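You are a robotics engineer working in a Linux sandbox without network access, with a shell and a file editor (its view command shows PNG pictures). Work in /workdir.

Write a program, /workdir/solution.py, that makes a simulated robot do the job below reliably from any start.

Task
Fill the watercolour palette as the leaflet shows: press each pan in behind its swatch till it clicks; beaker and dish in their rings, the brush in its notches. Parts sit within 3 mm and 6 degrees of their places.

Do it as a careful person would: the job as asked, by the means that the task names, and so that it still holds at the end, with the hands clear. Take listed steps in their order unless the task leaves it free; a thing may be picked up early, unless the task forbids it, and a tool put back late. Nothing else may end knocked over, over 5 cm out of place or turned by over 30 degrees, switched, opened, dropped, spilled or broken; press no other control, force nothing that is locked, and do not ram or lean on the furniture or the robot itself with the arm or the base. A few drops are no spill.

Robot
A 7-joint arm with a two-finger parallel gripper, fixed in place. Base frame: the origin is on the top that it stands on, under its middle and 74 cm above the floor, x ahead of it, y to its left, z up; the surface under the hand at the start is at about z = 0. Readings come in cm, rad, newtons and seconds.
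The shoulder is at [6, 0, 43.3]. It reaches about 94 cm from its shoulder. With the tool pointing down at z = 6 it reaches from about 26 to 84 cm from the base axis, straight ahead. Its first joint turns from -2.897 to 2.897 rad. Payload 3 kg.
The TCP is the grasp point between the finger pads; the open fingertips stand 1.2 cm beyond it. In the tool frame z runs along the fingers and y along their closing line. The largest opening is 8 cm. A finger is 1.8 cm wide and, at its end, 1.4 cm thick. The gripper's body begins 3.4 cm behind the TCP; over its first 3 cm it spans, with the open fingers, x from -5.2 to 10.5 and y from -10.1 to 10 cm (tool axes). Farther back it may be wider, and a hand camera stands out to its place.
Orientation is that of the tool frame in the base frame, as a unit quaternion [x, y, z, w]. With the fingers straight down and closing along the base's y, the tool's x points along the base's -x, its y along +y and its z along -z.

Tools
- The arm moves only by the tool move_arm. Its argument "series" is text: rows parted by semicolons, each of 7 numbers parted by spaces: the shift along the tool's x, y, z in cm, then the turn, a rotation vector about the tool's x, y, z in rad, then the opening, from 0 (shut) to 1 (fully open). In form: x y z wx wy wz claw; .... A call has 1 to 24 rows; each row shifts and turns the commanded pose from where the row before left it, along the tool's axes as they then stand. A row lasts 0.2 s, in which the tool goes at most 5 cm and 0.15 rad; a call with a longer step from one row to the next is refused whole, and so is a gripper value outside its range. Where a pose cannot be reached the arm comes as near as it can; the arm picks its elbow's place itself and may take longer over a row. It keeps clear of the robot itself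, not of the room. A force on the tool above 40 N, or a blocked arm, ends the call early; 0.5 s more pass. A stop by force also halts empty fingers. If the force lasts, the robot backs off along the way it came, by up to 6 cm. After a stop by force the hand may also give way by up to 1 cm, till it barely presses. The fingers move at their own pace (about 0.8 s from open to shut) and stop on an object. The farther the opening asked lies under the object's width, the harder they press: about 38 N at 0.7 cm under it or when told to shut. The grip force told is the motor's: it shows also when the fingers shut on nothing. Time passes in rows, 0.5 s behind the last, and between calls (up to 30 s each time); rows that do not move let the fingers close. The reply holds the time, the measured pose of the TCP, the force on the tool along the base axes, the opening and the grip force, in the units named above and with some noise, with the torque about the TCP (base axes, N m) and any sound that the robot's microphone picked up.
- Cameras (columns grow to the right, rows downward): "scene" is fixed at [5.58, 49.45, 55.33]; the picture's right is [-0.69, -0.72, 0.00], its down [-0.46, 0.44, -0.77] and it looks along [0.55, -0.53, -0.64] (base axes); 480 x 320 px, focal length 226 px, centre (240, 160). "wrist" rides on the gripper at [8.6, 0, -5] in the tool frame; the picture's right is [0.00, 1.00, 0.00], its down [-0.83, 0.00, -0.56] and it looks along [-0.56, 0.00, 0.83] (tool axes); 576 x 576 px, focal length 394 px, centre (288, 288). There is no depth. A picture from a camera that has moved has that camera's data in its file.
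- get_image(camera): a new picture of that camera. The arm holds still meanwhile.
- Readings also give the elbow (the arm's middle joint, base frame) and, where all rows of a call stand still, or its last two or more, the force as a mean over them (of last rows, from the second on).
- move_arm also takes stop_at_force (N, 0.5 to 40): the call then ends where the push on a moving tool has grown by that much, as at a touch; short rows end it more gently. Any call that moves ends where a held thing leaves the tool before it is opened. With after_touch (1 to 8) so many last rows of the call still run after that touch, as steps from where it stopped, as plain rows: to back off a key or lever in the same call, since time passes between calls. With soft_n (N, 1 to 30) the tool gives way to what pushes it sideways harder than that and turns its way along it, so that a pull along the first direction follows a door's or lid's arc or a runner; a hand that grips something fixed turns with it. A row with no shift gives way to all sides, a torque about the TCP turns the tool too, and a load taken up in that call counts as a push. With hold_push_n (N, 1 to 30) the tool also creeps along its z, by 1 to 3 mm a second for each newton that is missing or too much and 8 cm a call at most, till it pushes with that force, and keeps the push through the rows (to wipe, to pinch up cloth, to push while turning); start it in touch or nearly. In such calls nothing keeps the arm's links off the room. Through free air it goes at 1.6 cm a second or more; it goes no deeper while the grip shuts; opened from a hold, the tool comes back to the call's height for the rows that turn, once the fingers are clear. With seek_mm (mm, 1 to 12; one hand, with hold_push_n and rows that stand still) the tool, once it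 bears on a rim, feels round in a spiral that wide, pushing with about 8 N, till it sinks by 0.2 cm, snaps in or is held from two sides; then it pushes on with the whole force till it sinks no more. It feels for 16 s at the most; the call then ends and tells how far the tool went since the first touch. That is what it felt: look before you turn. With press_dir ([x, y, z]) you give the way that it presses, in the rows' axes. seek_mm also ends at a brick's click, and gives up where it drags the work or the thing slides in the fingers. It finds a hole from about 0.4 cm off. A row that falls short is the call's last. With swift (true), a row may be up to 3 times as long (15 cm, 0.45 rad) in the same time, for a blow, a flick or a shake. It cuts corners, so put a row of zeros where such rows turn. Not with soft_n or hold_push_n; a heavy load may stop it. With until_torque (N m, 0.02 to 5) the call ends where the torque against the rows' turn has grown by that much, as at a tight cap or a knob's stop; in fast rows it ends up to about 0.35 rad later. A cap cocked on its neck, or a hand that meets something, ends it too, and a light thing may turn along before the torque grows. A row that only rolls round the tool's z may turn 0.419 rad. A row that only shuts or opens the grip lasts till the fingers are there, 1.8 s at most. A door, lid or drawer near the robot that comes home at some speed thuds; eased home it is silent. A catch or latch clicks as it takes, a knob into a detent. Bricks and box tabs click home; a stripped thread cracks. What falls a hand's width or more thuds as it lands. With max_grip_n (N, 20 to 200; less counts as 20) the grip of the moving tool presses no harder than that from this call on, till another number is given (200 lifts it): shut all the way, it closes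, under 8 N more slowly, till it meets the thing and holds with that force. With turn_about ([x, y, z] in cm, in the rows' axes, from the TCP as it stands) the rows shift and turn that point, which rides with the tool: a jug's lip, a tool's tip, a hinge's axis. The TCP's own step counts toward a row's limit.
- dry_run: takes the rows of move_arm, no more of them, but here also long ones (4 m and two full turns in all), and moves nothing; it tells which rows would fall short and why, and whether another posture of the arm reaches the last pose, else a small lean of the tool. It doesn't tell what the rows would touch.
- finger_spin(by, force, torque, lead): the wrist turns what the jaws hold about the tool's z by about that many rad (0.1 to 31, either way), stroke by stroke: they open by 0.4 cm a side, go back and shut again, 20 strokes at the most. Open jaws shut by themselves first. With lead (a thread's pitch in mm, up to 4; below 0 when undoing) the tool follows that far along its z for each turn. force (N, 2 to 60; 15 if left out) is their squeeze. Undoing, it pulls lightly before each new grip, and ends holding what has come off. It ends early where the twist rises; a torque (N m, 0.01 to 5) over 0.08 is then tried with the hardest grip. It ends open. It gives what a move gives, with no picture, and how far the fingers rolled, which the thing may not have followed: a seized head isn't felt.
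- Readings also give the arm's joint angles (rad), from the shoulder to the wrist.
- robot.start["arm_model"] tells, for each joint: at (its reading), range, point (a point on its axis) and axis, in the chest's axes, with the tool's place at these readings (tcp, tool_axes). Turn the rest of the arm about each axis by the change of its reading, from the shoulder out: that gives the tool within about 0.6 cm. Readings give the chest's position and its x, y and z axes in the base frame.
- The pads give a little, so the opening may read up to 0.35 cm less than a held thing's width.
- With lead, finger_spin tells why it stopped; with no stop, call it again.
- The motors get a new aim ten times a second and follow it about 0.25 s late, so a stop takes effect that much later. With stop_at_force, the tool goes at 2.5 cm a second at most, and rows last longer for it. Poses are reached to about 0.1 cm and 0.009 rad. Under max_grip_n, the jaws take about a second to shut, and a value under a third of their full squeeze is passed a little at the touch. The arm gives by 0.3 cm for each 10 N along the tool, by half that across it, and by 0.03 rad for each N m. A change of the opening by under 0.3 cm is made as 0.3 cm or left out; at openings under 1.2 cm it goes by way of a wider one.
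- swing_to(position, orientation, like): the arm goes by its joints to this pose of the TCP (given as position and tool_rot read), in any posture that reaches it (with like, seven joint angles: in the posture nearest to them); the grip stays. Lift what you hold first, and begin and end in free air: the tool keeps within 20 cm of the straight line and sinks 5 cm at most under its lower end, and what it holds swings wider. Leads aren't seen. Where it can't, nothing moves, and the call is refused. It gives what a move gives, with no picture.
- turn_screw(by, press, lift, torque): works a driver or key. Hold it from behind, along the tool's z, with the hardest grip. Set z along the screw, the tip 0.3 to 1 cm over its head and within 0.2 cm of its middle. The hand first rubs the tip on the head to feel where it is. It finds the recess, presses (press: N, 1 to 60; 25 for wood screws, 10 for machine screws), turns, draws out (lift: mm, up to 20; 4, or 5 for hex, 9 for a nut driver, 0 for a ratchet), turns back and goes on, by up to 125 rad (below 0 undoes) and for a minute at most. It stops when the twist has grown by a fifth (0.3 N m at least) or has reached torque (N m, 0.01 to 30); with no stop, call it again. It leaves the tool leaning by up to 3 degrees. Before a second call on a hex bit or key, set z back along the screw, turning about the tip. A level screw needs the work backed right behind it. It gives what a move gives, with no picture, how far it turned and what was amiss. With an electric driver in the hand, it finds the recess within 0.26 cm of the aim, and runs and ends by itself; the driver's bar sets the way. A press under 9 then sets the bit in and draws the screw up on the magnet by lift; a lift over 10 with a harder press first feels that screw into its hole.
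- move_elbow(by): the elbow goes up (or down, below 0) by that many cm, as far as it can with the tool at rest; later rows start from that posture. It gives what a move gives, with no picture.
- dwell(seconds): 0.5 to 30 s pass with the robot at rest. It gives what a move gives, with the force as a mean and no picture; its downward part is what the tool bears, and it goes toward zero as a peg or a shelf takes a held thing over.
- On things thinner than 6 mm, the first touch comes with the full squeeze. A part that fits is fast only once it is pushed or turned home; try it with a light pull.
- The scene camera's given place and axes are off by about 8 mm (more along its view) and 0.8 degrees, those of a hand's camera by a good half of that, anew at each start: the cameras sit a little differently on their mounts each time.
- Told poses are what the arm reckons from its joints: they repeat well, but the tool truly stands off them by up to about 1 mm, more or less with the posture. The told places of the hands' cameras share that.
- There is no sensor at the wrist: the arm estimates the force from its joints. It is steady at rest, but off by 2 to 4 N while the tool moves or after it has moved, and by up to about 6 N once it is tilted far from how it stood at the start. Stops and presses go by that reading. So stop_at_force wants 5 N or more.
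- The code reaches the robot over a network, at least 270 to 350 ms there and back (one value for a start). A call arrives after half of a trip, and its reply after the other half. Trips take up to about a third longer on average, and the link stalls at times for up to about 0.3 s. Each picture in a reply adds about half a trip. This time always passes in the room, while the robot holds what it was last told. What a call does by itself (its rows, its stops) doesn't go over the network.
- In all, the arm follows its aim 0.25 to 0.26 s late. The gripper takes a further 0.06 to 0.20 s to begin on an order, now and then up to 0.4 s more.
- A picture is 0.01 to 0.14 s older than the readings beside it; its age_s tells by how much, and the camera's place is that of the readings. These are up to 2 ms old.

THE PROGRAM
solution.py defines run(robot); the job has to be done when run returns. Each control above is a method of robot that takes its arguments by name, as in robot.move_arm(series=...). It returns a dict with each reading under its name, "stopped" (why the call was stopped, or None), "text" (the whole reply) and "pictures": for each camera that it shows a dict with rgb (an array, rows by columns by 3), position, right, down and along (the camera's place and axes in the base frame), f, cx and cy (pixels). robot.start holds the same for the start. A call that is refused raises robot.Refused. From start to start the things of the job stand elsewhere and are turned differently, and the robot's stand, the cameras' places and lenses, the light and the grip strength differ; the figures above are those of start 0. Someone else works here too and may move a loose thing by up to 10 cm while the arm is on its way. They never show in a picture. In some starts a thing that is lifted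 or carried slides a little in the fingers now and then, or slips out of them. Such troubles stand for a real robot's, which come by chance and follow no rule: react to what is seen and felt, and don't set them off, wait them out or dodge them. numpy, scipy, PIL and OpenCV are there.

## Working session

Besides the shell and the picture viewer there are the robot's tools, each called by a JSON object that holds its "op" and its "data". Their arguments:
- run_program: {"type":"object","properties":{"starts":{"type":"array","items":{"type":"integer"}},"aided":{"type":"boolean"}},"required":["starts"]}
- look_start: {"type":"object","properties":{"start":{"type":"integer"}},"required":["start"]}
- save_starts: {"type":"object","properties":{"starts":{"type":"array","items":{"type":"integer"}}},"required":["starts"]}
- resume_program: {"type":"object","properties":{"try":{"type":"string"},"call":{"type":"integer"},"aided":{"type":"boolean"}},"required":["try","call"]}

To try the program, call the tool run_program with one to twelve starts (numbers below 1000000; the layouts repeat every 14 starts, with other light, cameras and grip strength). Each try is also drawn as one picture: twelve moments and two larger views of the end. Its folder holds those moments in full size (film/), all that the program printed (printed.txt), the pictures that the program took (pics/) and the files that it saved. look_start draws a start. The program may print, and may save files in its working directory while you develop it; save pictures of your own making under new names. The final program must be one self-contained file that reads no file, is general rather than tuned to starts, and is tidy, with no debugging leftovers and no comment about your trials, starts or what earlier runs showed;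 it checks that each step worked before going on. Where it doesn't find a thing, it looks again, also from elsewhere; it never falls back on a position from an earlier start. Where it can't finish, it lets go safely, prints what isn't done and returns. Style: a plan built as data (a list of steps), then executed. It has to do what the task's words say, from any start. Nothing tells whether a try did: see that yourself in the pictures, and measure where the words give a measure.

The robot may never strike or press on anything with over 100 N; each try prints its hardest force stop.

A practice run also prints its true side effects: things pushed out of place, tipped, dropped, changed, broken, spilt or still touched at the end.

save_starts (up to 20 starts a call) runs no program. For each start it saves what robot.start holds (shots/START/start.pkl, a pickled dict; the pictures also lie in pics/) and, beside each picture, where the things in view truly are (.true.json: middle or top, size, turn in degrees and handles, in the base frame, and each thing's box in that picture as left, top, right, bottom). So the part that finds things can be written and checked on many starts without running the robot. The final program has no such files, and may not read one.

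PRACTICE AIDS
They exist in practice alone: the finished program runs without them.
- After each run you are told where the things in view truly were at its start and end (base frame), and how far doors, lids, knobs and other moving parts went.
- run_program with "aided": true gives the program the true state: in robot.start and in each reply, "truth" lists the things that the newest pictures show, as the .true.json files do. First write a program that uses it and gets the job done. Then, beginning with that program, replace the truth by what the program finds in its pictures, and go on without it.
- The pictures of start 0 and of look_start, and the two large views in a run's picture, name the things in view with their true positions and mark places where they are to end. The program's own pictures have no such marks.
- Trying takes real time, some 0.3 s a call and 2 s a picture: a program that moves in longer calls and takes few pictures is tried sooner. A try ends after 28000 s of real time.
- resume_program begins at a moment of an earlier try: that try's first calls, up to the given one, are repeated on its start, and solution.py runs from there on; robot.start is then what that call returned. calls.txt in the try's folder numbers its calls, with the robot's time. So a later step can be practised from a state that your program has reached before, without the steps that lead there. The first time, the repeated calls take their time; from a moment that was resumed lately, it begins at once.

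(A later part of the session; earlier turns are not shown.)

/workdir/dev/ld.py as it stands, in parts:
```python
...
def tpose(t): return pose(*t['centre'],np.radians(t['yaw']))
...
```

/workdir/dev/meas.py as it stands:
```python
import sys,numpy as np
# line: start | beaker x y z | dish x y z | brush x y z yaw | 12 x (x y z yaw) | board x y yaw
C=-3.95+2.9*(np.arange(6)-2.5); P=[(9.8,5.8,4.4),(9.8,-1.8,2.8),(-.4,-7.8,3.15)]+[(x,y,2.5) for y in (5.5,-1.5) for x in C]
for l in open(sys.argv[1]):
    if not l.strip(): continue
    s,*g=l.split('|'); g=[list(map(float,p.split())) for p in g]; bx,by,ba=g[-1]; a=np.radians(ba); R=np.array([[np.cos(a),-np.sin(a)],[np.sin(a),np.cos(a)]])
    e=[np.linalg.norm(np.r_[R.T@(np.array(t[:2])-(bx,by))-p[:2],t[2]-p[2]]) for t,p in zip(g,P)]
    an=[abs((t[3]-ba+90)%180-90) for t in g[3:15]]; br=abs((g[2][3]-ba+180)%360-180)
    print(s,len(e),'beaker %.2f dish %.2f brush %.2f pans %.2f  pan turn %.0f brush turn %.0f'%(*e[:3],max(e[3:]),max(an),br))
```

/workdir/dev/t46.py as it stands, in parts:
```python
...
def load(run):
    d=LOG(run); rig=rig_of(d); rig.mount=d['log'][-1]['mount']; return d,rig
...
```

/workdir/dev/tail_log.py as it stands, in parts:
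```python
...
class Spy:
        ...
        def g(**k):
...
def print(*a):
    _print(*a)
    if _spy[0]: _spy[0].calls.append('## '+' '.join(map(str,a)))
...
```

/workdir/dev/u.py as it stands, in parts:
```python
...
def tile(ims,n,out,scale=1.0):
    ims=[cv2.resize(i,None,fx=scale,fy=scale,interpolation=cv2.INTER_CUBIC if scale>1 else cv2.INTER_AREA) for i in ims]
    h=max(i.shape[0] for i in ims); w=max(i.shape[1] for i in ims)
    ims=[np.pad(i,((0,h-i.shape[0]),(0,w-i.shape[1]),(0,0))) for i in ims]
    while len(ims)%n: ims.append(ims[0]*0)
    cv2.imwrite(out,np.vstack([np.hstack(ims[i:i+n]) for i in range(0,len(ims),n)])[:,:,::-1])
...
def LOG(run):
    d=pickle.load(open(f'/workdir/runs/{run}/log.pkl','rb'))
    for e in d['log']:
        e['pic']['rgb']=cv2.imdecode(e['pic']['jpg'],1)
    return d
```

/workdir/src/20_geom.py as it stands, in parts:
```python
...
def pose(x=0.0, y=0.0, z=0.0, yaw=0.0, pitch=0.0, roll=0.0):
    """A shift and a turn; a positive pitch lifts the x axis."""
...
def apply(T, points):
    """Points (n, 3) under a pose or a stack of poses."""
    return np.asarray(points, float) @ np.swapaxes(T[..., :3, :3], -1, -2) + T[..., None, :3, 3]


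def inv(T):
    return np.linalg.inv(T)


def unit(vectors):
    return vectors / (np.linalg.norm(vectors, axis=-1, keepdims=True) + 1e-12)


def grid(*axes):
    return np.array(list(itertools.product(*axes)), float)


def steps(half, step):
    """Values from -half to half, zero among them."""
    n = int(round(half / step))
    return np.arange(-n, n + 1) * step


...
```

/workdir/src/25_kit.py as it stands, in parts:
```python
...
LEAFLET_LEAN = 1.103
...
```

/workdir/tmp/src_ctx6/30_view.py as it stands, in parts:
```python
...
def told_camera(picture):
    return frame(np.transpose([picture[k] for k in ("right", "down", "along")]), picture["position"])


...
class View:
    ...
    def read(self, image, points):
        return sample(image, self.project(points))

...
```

View /workdir/runs/026_start119/film.png

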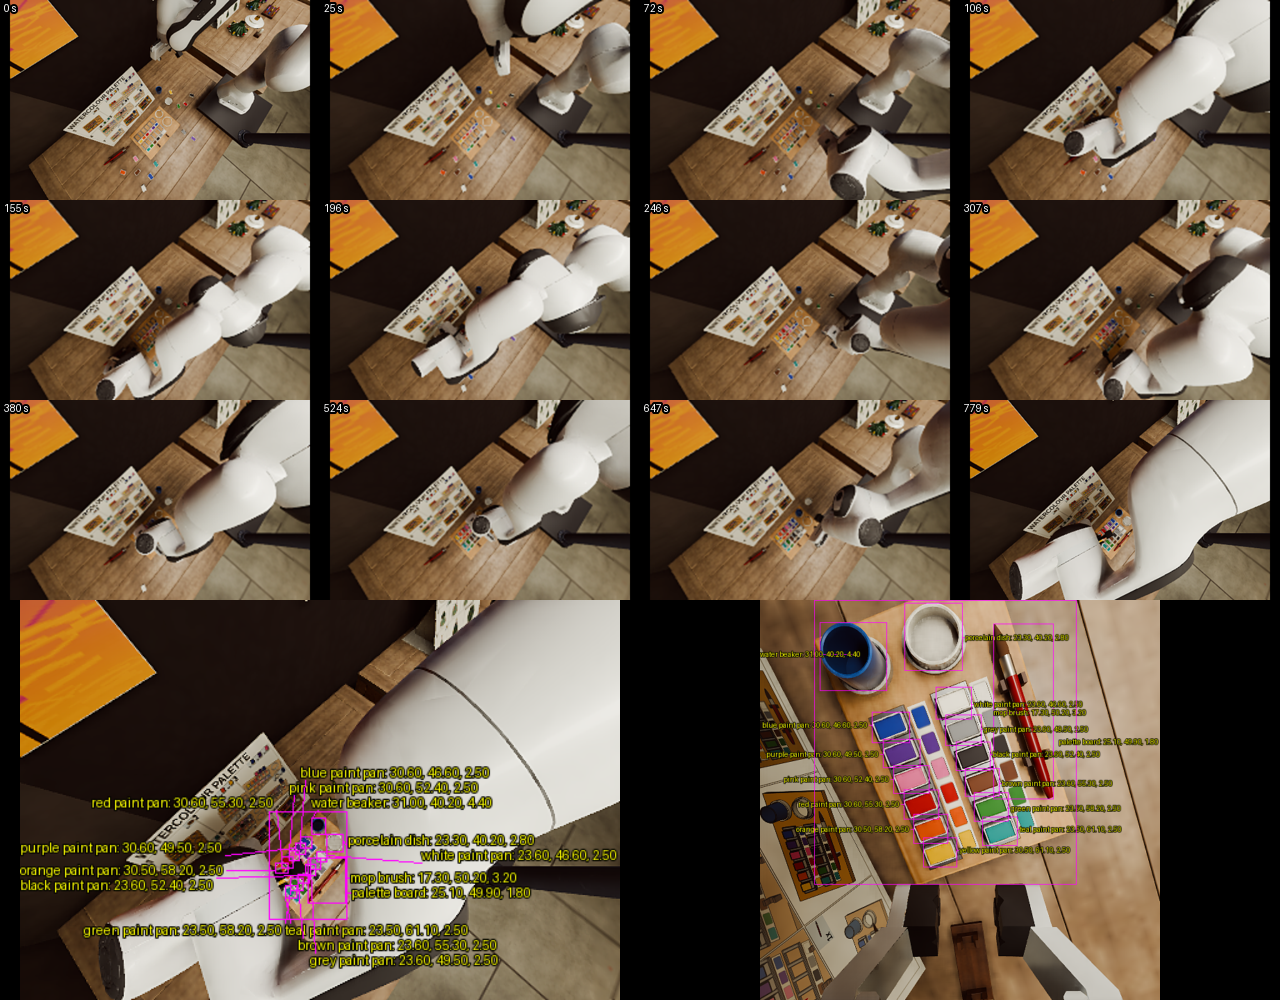

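```bash
cd /workdir && cat > dev/meas2.py <<'E'
import sys,numpy as np
for l in open(sys.argv[1]):
    if not l.strip(): continue
    s,*g=l.split('|'); g=[list(map(float,p.split())) for p in g]; bx,by,ba=g[-1]; a=np.radians(ba); R=np.array([[np.cos(a),-np.sin(a)],[np.sin(a),np.cos(a)]])
    C=-3.95+2.9*(np.arange(6)-2.5); P=np.array([(x,y) for y in (5.5,-1.5) for x in C]); Q=np.array([t[:2] for t in g[3:15]])
    # board frame from pans
    A=P-P.mean(0); B=Q-Q.mean(0); a=np.arctan2((A[:,0]*B[:,1]-A[:,1]*B[:,0]).sum(),(A*B).sum()); R=np.array([[np.cos(a),-np.sin(a)],[np.sin(a),np.cos(a)]]); o=Q.mean(0)-R@P.mean(0)
    print(s,'brush',(R.T@(np.array(g[2][:2])-o)-(-.4,-7.8)).round(2),'beaker',(R.T@(np.array(g[0][:2])-o)-(9.8,5.8)).round(2),'dish',(R.T@(np.array(g[1][:2])-o)-(9.8,-1.8)).round(2))
E
python dev/meas2.py tmp/ends.txt; grep -h "in_place brush" runs/02[24]_*/trace.txt | cut -c1-200; cat dev/tail_log.py
```

```text
112 brush [-0.05 -0.03] beaker [-0.07 -0.05] dish [-0.07 -0.09]
113 brush [-0.07  0.09] beaker [0.03 0.08] dish [-0.1   0.05]
114 brush [-0.1 -0. ] beaker [-0.   0.1] dish [-0. -0.]
115 brush [0.   0.01] beaker [-0.1   0.07] dish [-0.09  0.03]
116 brush [ 0.1 -0. ] beaker [-0. -0.] dish [-0. -0.]
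117 brush [-0.14  0.1 ] beaker [0.06 0.12] dish [-0.11  0.02]
118 brush [0.05 0.09] beaker [0.08 0.04] dish [0.02 0.04]
119 brush [0.05 0.01] beaker [-0.08  0.06] dish [-0.12 -0.04]
120 brush [-0.09  0.08] beaker [ 0.11 -0.02] dish [-0.03  0.09]
121 brush [ 0.02 -0.03] beaker [-0.07  0.02] dish [-0.07  0.12]
122 brush [0.09 0.04] beaker [ 0.   -0.05] dish [ 0.07 -0.02]
123 brush [-0.16  0.01] beaker [-0.03 -0.02] dish [0.04 0.02]
124 brush [-0.23  0.08] beaker [0.04 0.05] dish [0.04 0.02]
125 brush [-0.04  0.07] beaker [ 0.04 -0.05] dish [ 0.03 -0.08]
## in_place brush [-0.06, 0.03, 0.0] 0.61 n=3 truth (array([-0.09,  0.09,  0.05]), 0)
## in_place brush [0.12, 0.08, -0.06] 0.64 n=3 truth (array([0.1 , 0.1 , 0.05]), 0)
## in_place brush [0.1, 0.06, -0.06] 0.61 n=3 truth (array([0.  , 0.  , 0.05]), 0)
## in_place brush [0.04, 0.01, 0.0] 0.59 n=3 truth (array([-0.02,  0.02,  0.05]), 0)
## in_place brush [0.02, 0.08, -0.06] 0.64 n=3 truth (array([-0.1 ,  0.  ,  0.05]), 0)
## in_place brush [0.03, -0.14, 0.02] 0.60 n=3 truth (array([-0.02, -0.12,  0.05]), 5)
## in_place brush [0.06, -0.06, 0.0] 0.60 n=3 truth (array([-0.02,  0.02,  0.05]), 0)
## in_place brush [-0.06, -0.03, -0.02] 0.65 n=3 truth (array([-0.02,  0.02,  0.05]), 0)
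## in_place brush [0.06, -0.09, 0.02] 0.60 n=3 truth (array([-0.02, -0.12,  0.05]), 0)
## in_place brush [-0.08, 0.03, 0.0] 0.59 n=3 truth (array([-0.09,  0.09,  0.05]), 0)
## in_place brush [-0.1, -0.04, 0.02] 0.59 n=3 truth (array([-0.09, -0.05,  0.05]), 0)
## in_place brush [0.02, 0.08, -0.06] 0.61 n=3 truth (array([-0.1 ,  0.  ,  0.05]), 0)
## in_place brush [-0.16, 0.04, 0.0] 0.58 n=3 truth (array([-0.1 ,  0.1 ,  0.05]), 0)
## in_place brush [-0.17, 0.03, 0.0] 0.60 n=3 truth (array([-0.17,  0.02,  0.05]), 0)
## in_place brush [0.14, 0.03, 0.0] 0.57 n=3 truth (array([0.12, 0.02, 0.05]), 0)
## in_place brush [-0.03, -0.0, -0.02] 0.57 n=3 truth (array([-0.02,  0.16,  0.05]), 0)


# ---- dev tail: logging ----
import pickle, sys, time, traceback
NAMES={**{f'{c} pan':f'{c} paint pan' for c in PAINTS},'beaker':'water beaker','dish':'porcelain dish','brush':'mop brush'}
class Spy:
    def __init__(s,robot):
        s._r=robot; s.start=robot.start; s.Refused=robot.Refused; s.last=robot.start; s.log=[]; s.T={}; s.calls=[]; s.fresh={}; s.job=None; s.n=0
        s.note(robot.start)
    def note(s,r):
        s.fresh={t['name']:t for t in r.get('truth') or []}; s.T.update(s.fresh)
    def __getattr__(s,name):
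        f=getattr(s._r,name)
        def g(**k):
            who=[]; fr=sys._getframe(1)
            while fr and fr.f_code.co_name!='run': who.append(fr.f_code.co_name); fr=fr.f_back
            s.n+=1
            try: r=f(**k)
            except s.Refused as x:
                s.calls.append(f'{s.n} {name} {"<".join(who[:3])} REFUSED {x}'); raise
            if name=='get_image':
                s.note(r); p=dict(r['pictures'][k['camera']]); p['jpg']=cv2.imencode('.png',p.pop('rgb'))[1]; j=s.job
                s.log.append(dict(name=[w for w in who[1:] if w not in('views','views_around','looks_from')][0],who=who,n=s.n,pic=p,reading={k:v for k,v in s.last.items() if k not in('pictures','truth')},truth=r.get('truth'),
                    mount=j.rig.mount,board=j.bench.board,leaflet=j.bench.leaflet,poses={t.name:t.pose for t in j.things},done=[t.name for t in j.things if t.done],
                    grasp=j.grasp and (j.grasp.thing.name,j.grasp.held.copy(),j.grasp.width),current=getattr(j,'current',None)))
                s.calls.append(f'{s.n} picture {len(s.log)-1} {s.log[-1]["name"]}')
            elif name=='dry_run': s.calls.append(f'{s.n} dry {r["text"][:150]}')
            else:
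                s.last=r
                x=[l for l in r['text'].split('\n') if not l.startswith(('t:','position','tool_rot','wrist_force','torque','grip_','joint','elbow','chest','stops so','mean force'))]
                s.calls.append(f"{s.n} {r['t']:.0f}s {name[:5]} {'<'.join(who[:3])} p={r['position']} F={r['wrist_force']} w={r['grip_width']} g={r['grip_force']} q3={r['joint angles'][2]:.2f} {' | '.join(x)}")
            return r
        return g
_print=print; _spy=[None]
def print(*a):
    _print(*a)
    if _spy[0]: _spy[0].calls.append('## '+' '.join(map(str,a)))
_init=Job.__init__; _step=Job.step; _run=run
def init(s,robot): _init(s,robot); robot.job=s
def step(s,t): s.current=t.name; s.robot.calls.append(f'cpu {time.process_time():.0f}'); s.robot.calls.append('== '+t.name); return _step(s,t)
_check=Job.check_place; _fit=fit; _last=[None]
def fit(*a,**k): _last[0]=_fit(*a,**k); return _last[0]
def report(s,t,views):
    P=t.pose; _last[0]=(P,0); _check(s,t,views); o=(inv(P)@_last[0][0])[:3,3]; sc=_last[0][1]; n=len(views)
    r=s.robot.T.get(NAMES[t.name]); b=s.robot.T.get('palette board')
    s.robot.calls.append(f'## in_place {t.name} {np.round(o,2).tolist()} {sc:.2f} n={n} truth {r and b and (apply(inv(pose(*b["centre"][:2],1.8,np.radians(b["yaw"]))@t.place),[r["centre"]])[0].round(2),r["tilt"])}')
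Job.check_place=report
Job.__init__=init; Job.step=step
def run(robot):
    spy=_spy[0]=Spy(robot); t0=time.time()
    try: _run(spy)
    except Exception: _print(traceback.format_exc()[-420:])
    finally:
        pickle.dump(dict(log=spy.log,T=spy.T,start=dict(robot.start)),open('log.pkl','wb')); open('trace.txt','w').write('\n'.join(spy.calls)+'\n')
        _print('real %.0f s, cpu %.0f s'%(time.time()-t0,time.process_time()))
```

```bash
cd /workdir && ls start0/pics shots | head -40; python - <<'E'
import json,glob
f=sorted(glob.glob('/workdir/shots/0/pics/*true.json')+glob.glob('/workdir/shots/0/*true.json'))
print(f)
for p in f[:2]:
    d=json.load(open(p))
    for t in (d if isinstance(d,list) else d.get('things',d)):
        if 'pan' not in str(t.get('name','')): print(t)
E
```

```text
shots:
0
1
10
11
12
13
2
3
4
5
6
7
8
9

start0/pics:
000_scene.json
000_scene.png
000_wrist.json
000_wrist.png
['/workdir/shots/0/pics/000_scene.true.json', '/workdir/shots/0/pics/000_wrist.true.json']
{'name': 'water beaker', 'centre': [46.3, -27.5, 2.6], 'size': [4.5, 4.5, 5.2], 'yaw': -5.0, 'tilt': 0, 'foot_top_z': [0.0, 5.2], 'box': [296, 121, 309, 137]}
{'name': 'porcelain dish', 'centre': [46.8, -13.0, 1.0], 'size': [5.5, 5.5, 2.0], 'yaw': -144.0, 'tilt': 0, 'foot_top_z': [0.0, 2.0], 'box': [273, 140, 287, 152]}
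{'name': 'mop brush', 'centre': [76.5, 25.5, 1.9], 'size': [18.2, 1.2, 1.2], 'yaw': -140.0, 'tilt': 0, 'foot_top_z': [1.3, 2.5], 'box': [130, 150, 177, 156]}
{'name': 'palette board', 'centre': [53.0, 10.6, 1.8], 'size': [29.0, 20.0, 3.6], 'yaw': -135.0, 'tilt': 0, 'foot_top_z': [0.0, 3.6], 'box': [179, 147, 268, 188]}
{'name': 'water beaker', 'centre': [46.3, -27.5, 2.6], 'size': [4.5, 4.5, 5.2], 'yaw': -5.0, 'tilt': 0, 'foot_top_z': [0.0, 5.2]}
{'name': 'porcelain dish', 'centre': [46.8, -13.0, 1.0], 'size': [5.5, 5.5, 2.0], 'yaw': -144.0, 'tilt': 0, 'foot_top_z': [0.0, 2.0]}
{'name': 'mop brush', 'centre': [76.5, 25.5, 1.9], 'size': [18.2, 1.2, 1.2], 'yaw': -140.0, 'tilt': 0, 'foot_top_z': [1.3, 2.5], 'box': [353, 387, 438, 464]}
{'name': 'palette board', 'centre': [53.0, 10.6, 1.8], 'size': [29.0, 20.0, 3.6], 'yaw': -135.0, 'tilt': 0, 'foot_top_z': [0.0, 3.6], 'box': [39, 0, 457, 391]}
```

View /workdir/start0/pics/000_wrist.png

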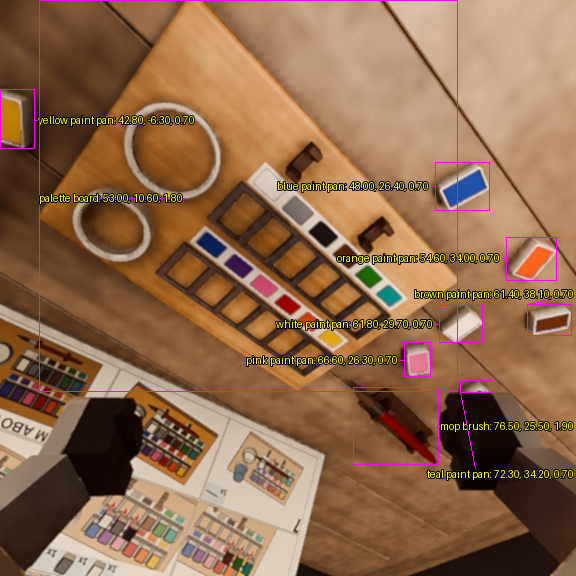

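```bash
cd /workdir && ls -la tmp | head -70; ls runs | head -12; cat dev/u.py
```

```text
total 650992
drwxr-xr-x 4 agent agent      4096 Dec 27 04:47 .
drwxr-xr-x 9 agent agent      4096 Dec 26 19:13 ..
-rw-r--r-- 1 agent agent    114250 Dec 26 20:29 C.pkl
-rw-r--r-- 1 agent agent    351766 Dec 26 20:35 H.pkl
-rw-r--r-- 1 agent agent     88564 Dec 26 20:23 R.pkl
-rw-r--r-- 1 agent agent   3925746 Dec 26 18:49 S.png
-rw-r--r-- 1 agent agent   5090801 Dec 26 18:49 W.png
-rw-r--r-- 1 agent agent    225738 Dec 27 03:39 a.png
-rw-r--r-- 1 agent agent   2945906 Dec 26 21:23 b.png
-rw-r--r-- 1 agent agent  12660515 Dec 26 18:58 bpics.pkl
-rw-r--r-- 1 agent agent 111124540 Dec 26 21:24 cal.pkl
-rw-r--r-- 1 agent agent 394781365 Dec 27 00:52 cases.pkl
-rw-r--r-- 1 agent agent 110526805 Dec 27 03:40 cases2.pkl
-rw-r--r-- 1 agent agent       440 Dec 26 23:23 e.py
-rw-r--r-- 1 agent agent      5537 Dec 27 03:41 edit.py
-rw-r--r-- 1 agent agent      3978 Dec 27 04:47 ends.txt
-rw-r--r-- 1 agent agent     38076 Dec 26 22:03 layouts.pkl
-rw-r--r-- 1 agent agent      1075 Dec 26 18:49 mont.py
-rw-r--r-- 1 agent agent      3334 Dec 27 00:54 new_tumbled.py
-rw-r--r-- 1 agent agent       571 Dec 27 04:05 o1
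-rw-r--r-- 1 agent agent       571 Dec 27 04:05 o2
-rw-r--r-- 1 agent agent      1610 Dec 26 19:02 r.py
-rw-r--r-- 1 agent agent     39437 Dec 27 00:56 r48_1.pkl
-rw-r--r-- 1 agent agent     41999 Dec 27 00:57 r48_21.pkl
-rw-r--r-- 1 agent agent     55995 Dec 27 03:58 r49_0.pkl
-rw-r--r-- 1 agent agent     72125 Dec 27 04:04 r49_1.pkl
-rw-r--r-- 1 agent agent     84519 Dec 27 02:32 solution_v1.py
-rw-r--r-- 1 agent agent     84865 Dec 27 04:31 solution_v2.py
drwxr-xr-x 2 agent agent      4096 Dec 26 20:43 src_before_wiring
drwxr-xr-x 2 agent agent      4096 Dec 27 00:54 src_ctx6
-rw-r--r-- 1 agent agent       863 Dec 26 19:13 t.py
-rw-r--r-- 1 agent agent       186 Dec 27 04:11 t58a.txt
-rw-r--r-- 1 agent agent       307 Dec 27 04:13 t58b.txt
-rw-r--r-- 1 agent agent  24249761 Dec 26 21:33 tints.pkl
-rw-r--r-- 1 agent agent       334 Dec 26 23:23 x.py
002_start1
003_start0
004_start0
004_start2
005_start0
006_start14
006_start15
006_start16
006_start17
006_start18
006_start19
006_start20
import pickle, numpy as np, cv2, json
def L(path,cam='wrist'):
    return pickle.load(open(path,'rb'))['pictures'][cam]
def tile(ims,n,out,scale=1.0):
    ims=[cv2.resize(i,None,fx=scale,fy=scale,interpolation=cv2.INTER_CUBIC if scale>1 else cv2.INTER_AREA) for i in ims]
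    h=max(i.shape[0] for i in ims); w=max(i.shape[1] for i in ims)
    ims=[np.pad(i,((0,h-i.shape[0]),(0,w-i.shape[1]),(0,0))) for i in ims]
    while len(ims)%n: ims.append(ims[0]*0)
    cv2.imwrite(out,np.vstack([np.hstack(ims[i:i+n]) for i in range(0,len(ims),n)])[:,:,::-1])
def ray(p,u,v):
    d=np.array(p['along'])+np.array(p['right'])*(u-p['cx'])/p['f']+np.array(p['down'])*(v-p['cy'])/p['f']
    return np.array(p['position'],float),d
def onz(p,u,v,z):
    o,d=ray(p,u,v); return o+d*(z-o[2])/d[2]
def rect(p,img,z,x0,x1,y0,y1,s,O=np.zeros(2),yaw=0):
    xs=np.arange(x0,x1,s)+s/2; ys=np.arange(y1,y0,-s)-s/2
    X,Y=np.meshgrid(xs,ys); c,n=np.cos(yaw),np.sin(yaw)
    P=np.stack([O[0]+c*X-n*Y,O[1]+n*X+c*Y,X*0+z],-1)-p['position']
    w=P@p['along']; w=np.where(w>1,w,np.nan)
    u=P@p['right']/w*p['f']+p['cx']-.5; v=P@p['down']/w*p['f']+p['cy']-.5
    return cv2.remap(img,np.nan_to_num(u,nan=-9).astype('f4'),np.nan_to_num(v,nan=-9).astype('f4'),cv2.INTER_CUBIC)
def ST(s): return pickle.load(open(f'/workdir/shots/{s}/start.pkl','rb'))
def LOG(run):
    d=pickle.load(open(f'/workdir/runs/{run}/log.pkl','rb'))
    for e in d['log']:
        e['pic']['rgb']=cv2.imdecode(e['pic']['jpg'],1)
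    return d
```

```bash
cd /workdir && cat > dev/t60.py <<'E'
exec(open('/workdir/dev/ld.py').read())
import glob
best=[]
for d in sorted(glob.glob('/workdir/runs/00[2-5]*/log.pkl'))+sorted(glob.glob('/workdir/runs/024*/log.pkl'))[:3]:
    try: D=LOG(d.split('/')[-2])
    except Exception as x: print(d,x); continue
    k=int(d.split('start')[-1].split('/')[0])%14
    L=pickle.load(open('/workdir/tmp/layouts.pkl','rb'))[k]; T=tpose(L['leaflet'])@pose(0,-9.65,-13.3,roll=LEAFLET_LEAN)
    for i,e in enumerate(D['log']):
        p=e['pic']
        if p['rgb'].shape[0]!=576: continue
        C=told_camera(p); pts=apply(inv(C)@T,grid(steps(20,2),steps(14,2)+14.85,[0]))
        ok=(np.abs(pts[:,0])<.72*pts[:,2])&(pts[:,1]>-.72*pts[:,2])&(pts[:,1]<.3*pts[:,2])
        n=abs(unit(C[:3,3]-apply(T,[(0,15,0)])[0])@T[:3,2])
        best.append((np.sum(ok/pts[:,2]**2)*n,d,i,p,T))
best.sort(key=lambda b:-b[0]); ims=[]
for v,d,i,p,T in best[:4]:
    print(v,d,i); X,Y=np.meshgrid(np.arange(-22,22,.06),np.arange(30.5,-1,-.06)); P=apply(inv(told_camera(p))@T,np.c_[X.ravel(),Y.ravel(),0*X.ravel()])
    uv=(P[:,:2]/P[:,2:]*p['f']+(p['cx']-.5,p['cy']-.5)).reshape(X.shape+(2,)).astype('f4'); ims.append(cv2.remap(p['rgb'],uv,None,cv2.INTER_CUBIC))
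tile(ims,2,'/workdir/tmp/a.png')
E
OMP_NUM_THREADS=1 python dev/t60.py
```

```text
0.13184500971423238 /workdir/runs/005_start0/log.pkl 8
0.12479551708116919 /workdir/runs/005_start0/log.pkl 9
0.1085538152698599 /workdir/runs/024_start59/log.pkl 0
0.08341928115877967 /workdir/runs/024_start57/log.pkl 0
```

View /workdir/tmp/a.png

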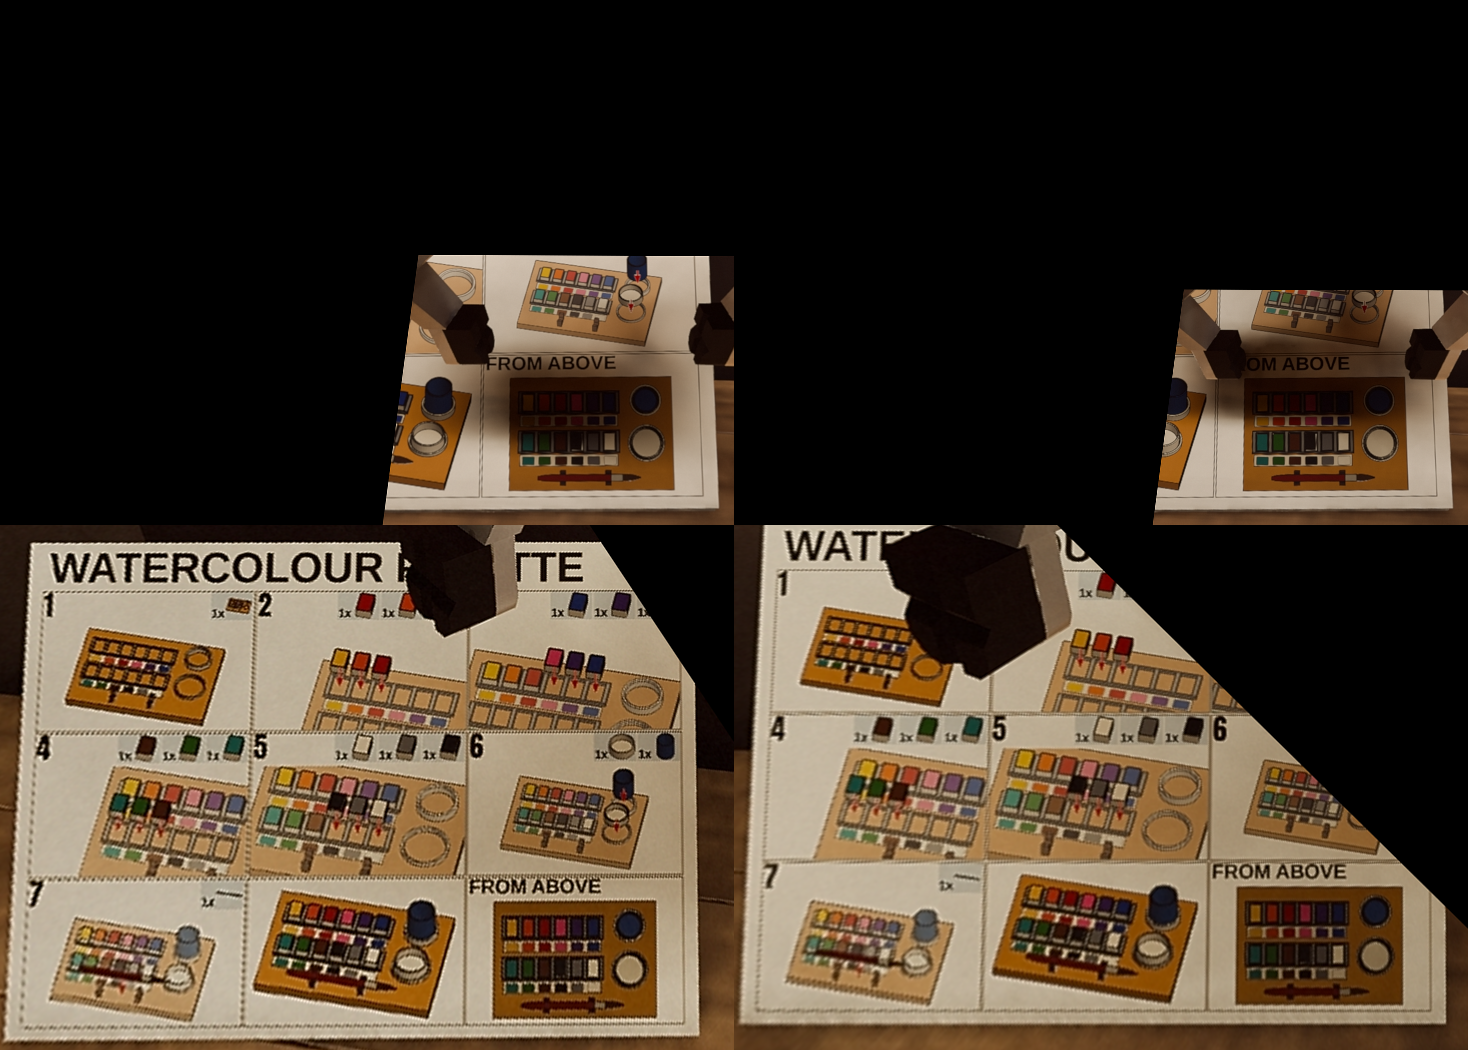

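```bash
cd /workdir && python - <<'E'
import re
for r in ('026_start119','026_start120','025_start116'):
    L=[l.split() for l in open(f'runs/{r}/calls.txt')]
    # long runs of move_arm
    run=0; out=[]
    for i,l in enumerate(L):
        if l[3]=='move_arm': run+=1
        else:
            if run>=9: out.append((int(L[i-run][0]),run,L[i-run][1]))
            run=0
    print(r,out)
E
ls runs/026_start119/pics | grep png | tr '\n' ' ' | cut -c1-300; cat runs/026_start119/pics/000_wrist.json | head -c 600
```

```text
026_start119 [(260, 9, '443.8'), (282, 11, '476.6'), (307, 11, '518.1')]
026_start120 [(63, 30, '132.1')]
025_start116 [(47, 11, '121.5'), (190, 28, '365.1'), (238, 11, '436.7')]
000_scene.png 000_wrist.png 003_wrist.png 006_wrist.png 011_wrist.png 013_wrist.png 016_wrist.png 018_wrist.png 021_wrist.png 023_wrist.png 026_wrist.png 028_wrist.png 031_wrist.png 033_wrist.png 036_wrist.png 040_wrist.png 043_wrist.png 056_wrist.png 068_wrist.png 071_wrist.png 074_wrist.png 076_wr
{"position": [41.57, 14.88, 29.21], "right": [0.0001, 1.0, 0.0006], "down": [0.8272, -0.0004, 0.562], "along": [0.562, 0.0003, -0.8272], "f": 394.1, "cx": 288.0, "cy": 288.0, "age_s": 0.03}
```

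```bash
cd /workdir && cat > dev/t61.py <<'E'
import sys,glob,cv2,numpy as np
sys.path.insert(0,'/workdir/dev'); from u import tile
ims=[]
for a in sys.argv[1:]:
    r,lo,hi=a.split(':'); calls=[l.split() for l in open(f'/workdir/runs/{r}/calls.txt')]; n=[int(c[0]) for c in calls if c[3]=='get_image']
    fs=sorted(glob.glob(f'/workdir/runs/{r}/pics/*_wrist.png'))[1:]
    for k,f in zip(n,fs):
        if int(lo)<=k<=int(hi):
            im=cv2.imread(f)[200:576,100:476,::-1].copy(); cv2.putText(im,f'{r[-3:]} c{k}',(4,18),0,.6,(0,255,0),2); ims.append(im)
tile(ims,4,'/workdir/tmp/a.png',.85)
E
python dev/t61.py 026_start120:52:100 025_start116:180:222; sed -n 55,100p runs/026_start120/calls.txt | awk '{printf "%s:%s:%s ",$1,$2,substr($4,1,2)}'
```

```text
55:117.3:dr 56:118.7:mo 57:120.2:mo 58:121.7:mo 59:123.5:mo 60:125.6:sw 61:129.3:sw 62:129.7:ge 63:132.1:mo 64:134.6:mo 65:136.0:mo 66:137.3:mo 67:138.4:mo 68:139.6:mo 69:140.9:mo 70:142.2:mo 71:144.0:mo 72:145.1:mo 73:146.6:mo 74:148.0:mo 75:149.4:mo 76:150.7:mo 77:152.0:mo 78:153.3:mo 79:154.4:mo 80:156.1:mo 81:157.2:mo 82:158.6:mo 83:160.1:mo 84:161.5:mo 85:162.6:mo 86:163.9:mo 87:165.2:mo 88:166.3:mo 89:168.2:mo 90:169.3:mo 91:171.0:mo 92:172.5:mo 93:174.0:sw 94:179.2:sw 95:181.1:sw 96:182.8:sw 97:184.3:sw 98:184.7:ge 99:187.7:mo 100:190.5:mo 
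```

View /workdir/tmp/a.png

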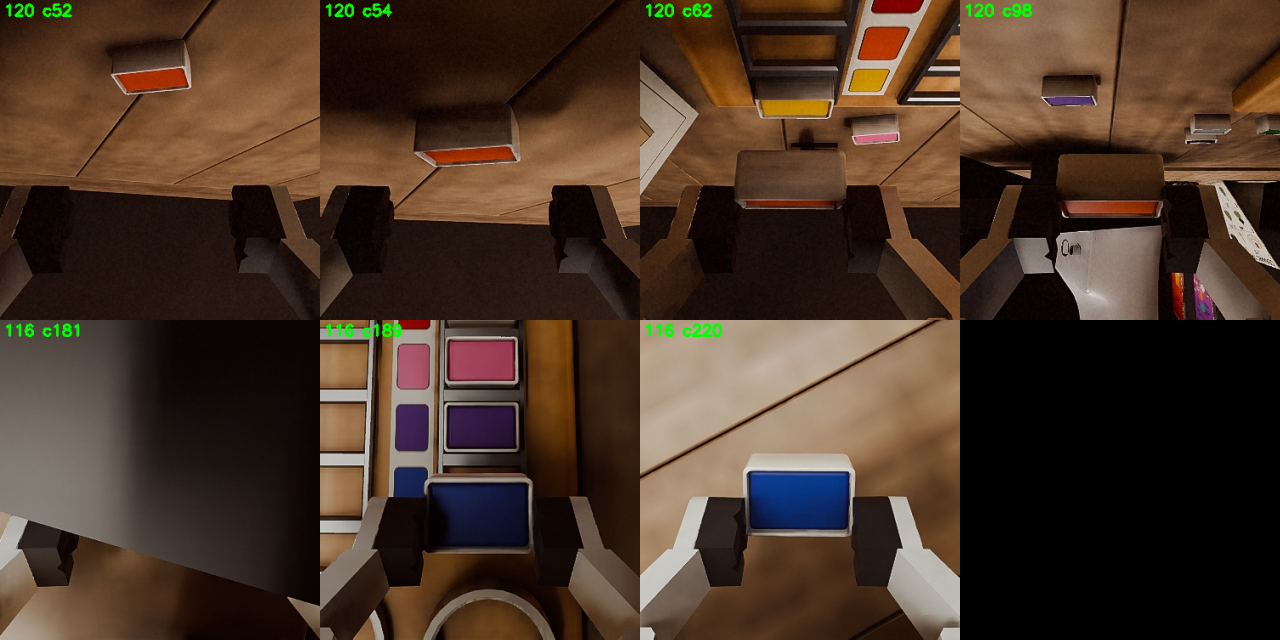

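```bash
cd /workdir; cmp solution.py tmp/solution_v2.py && echo same
```

```text
same
```

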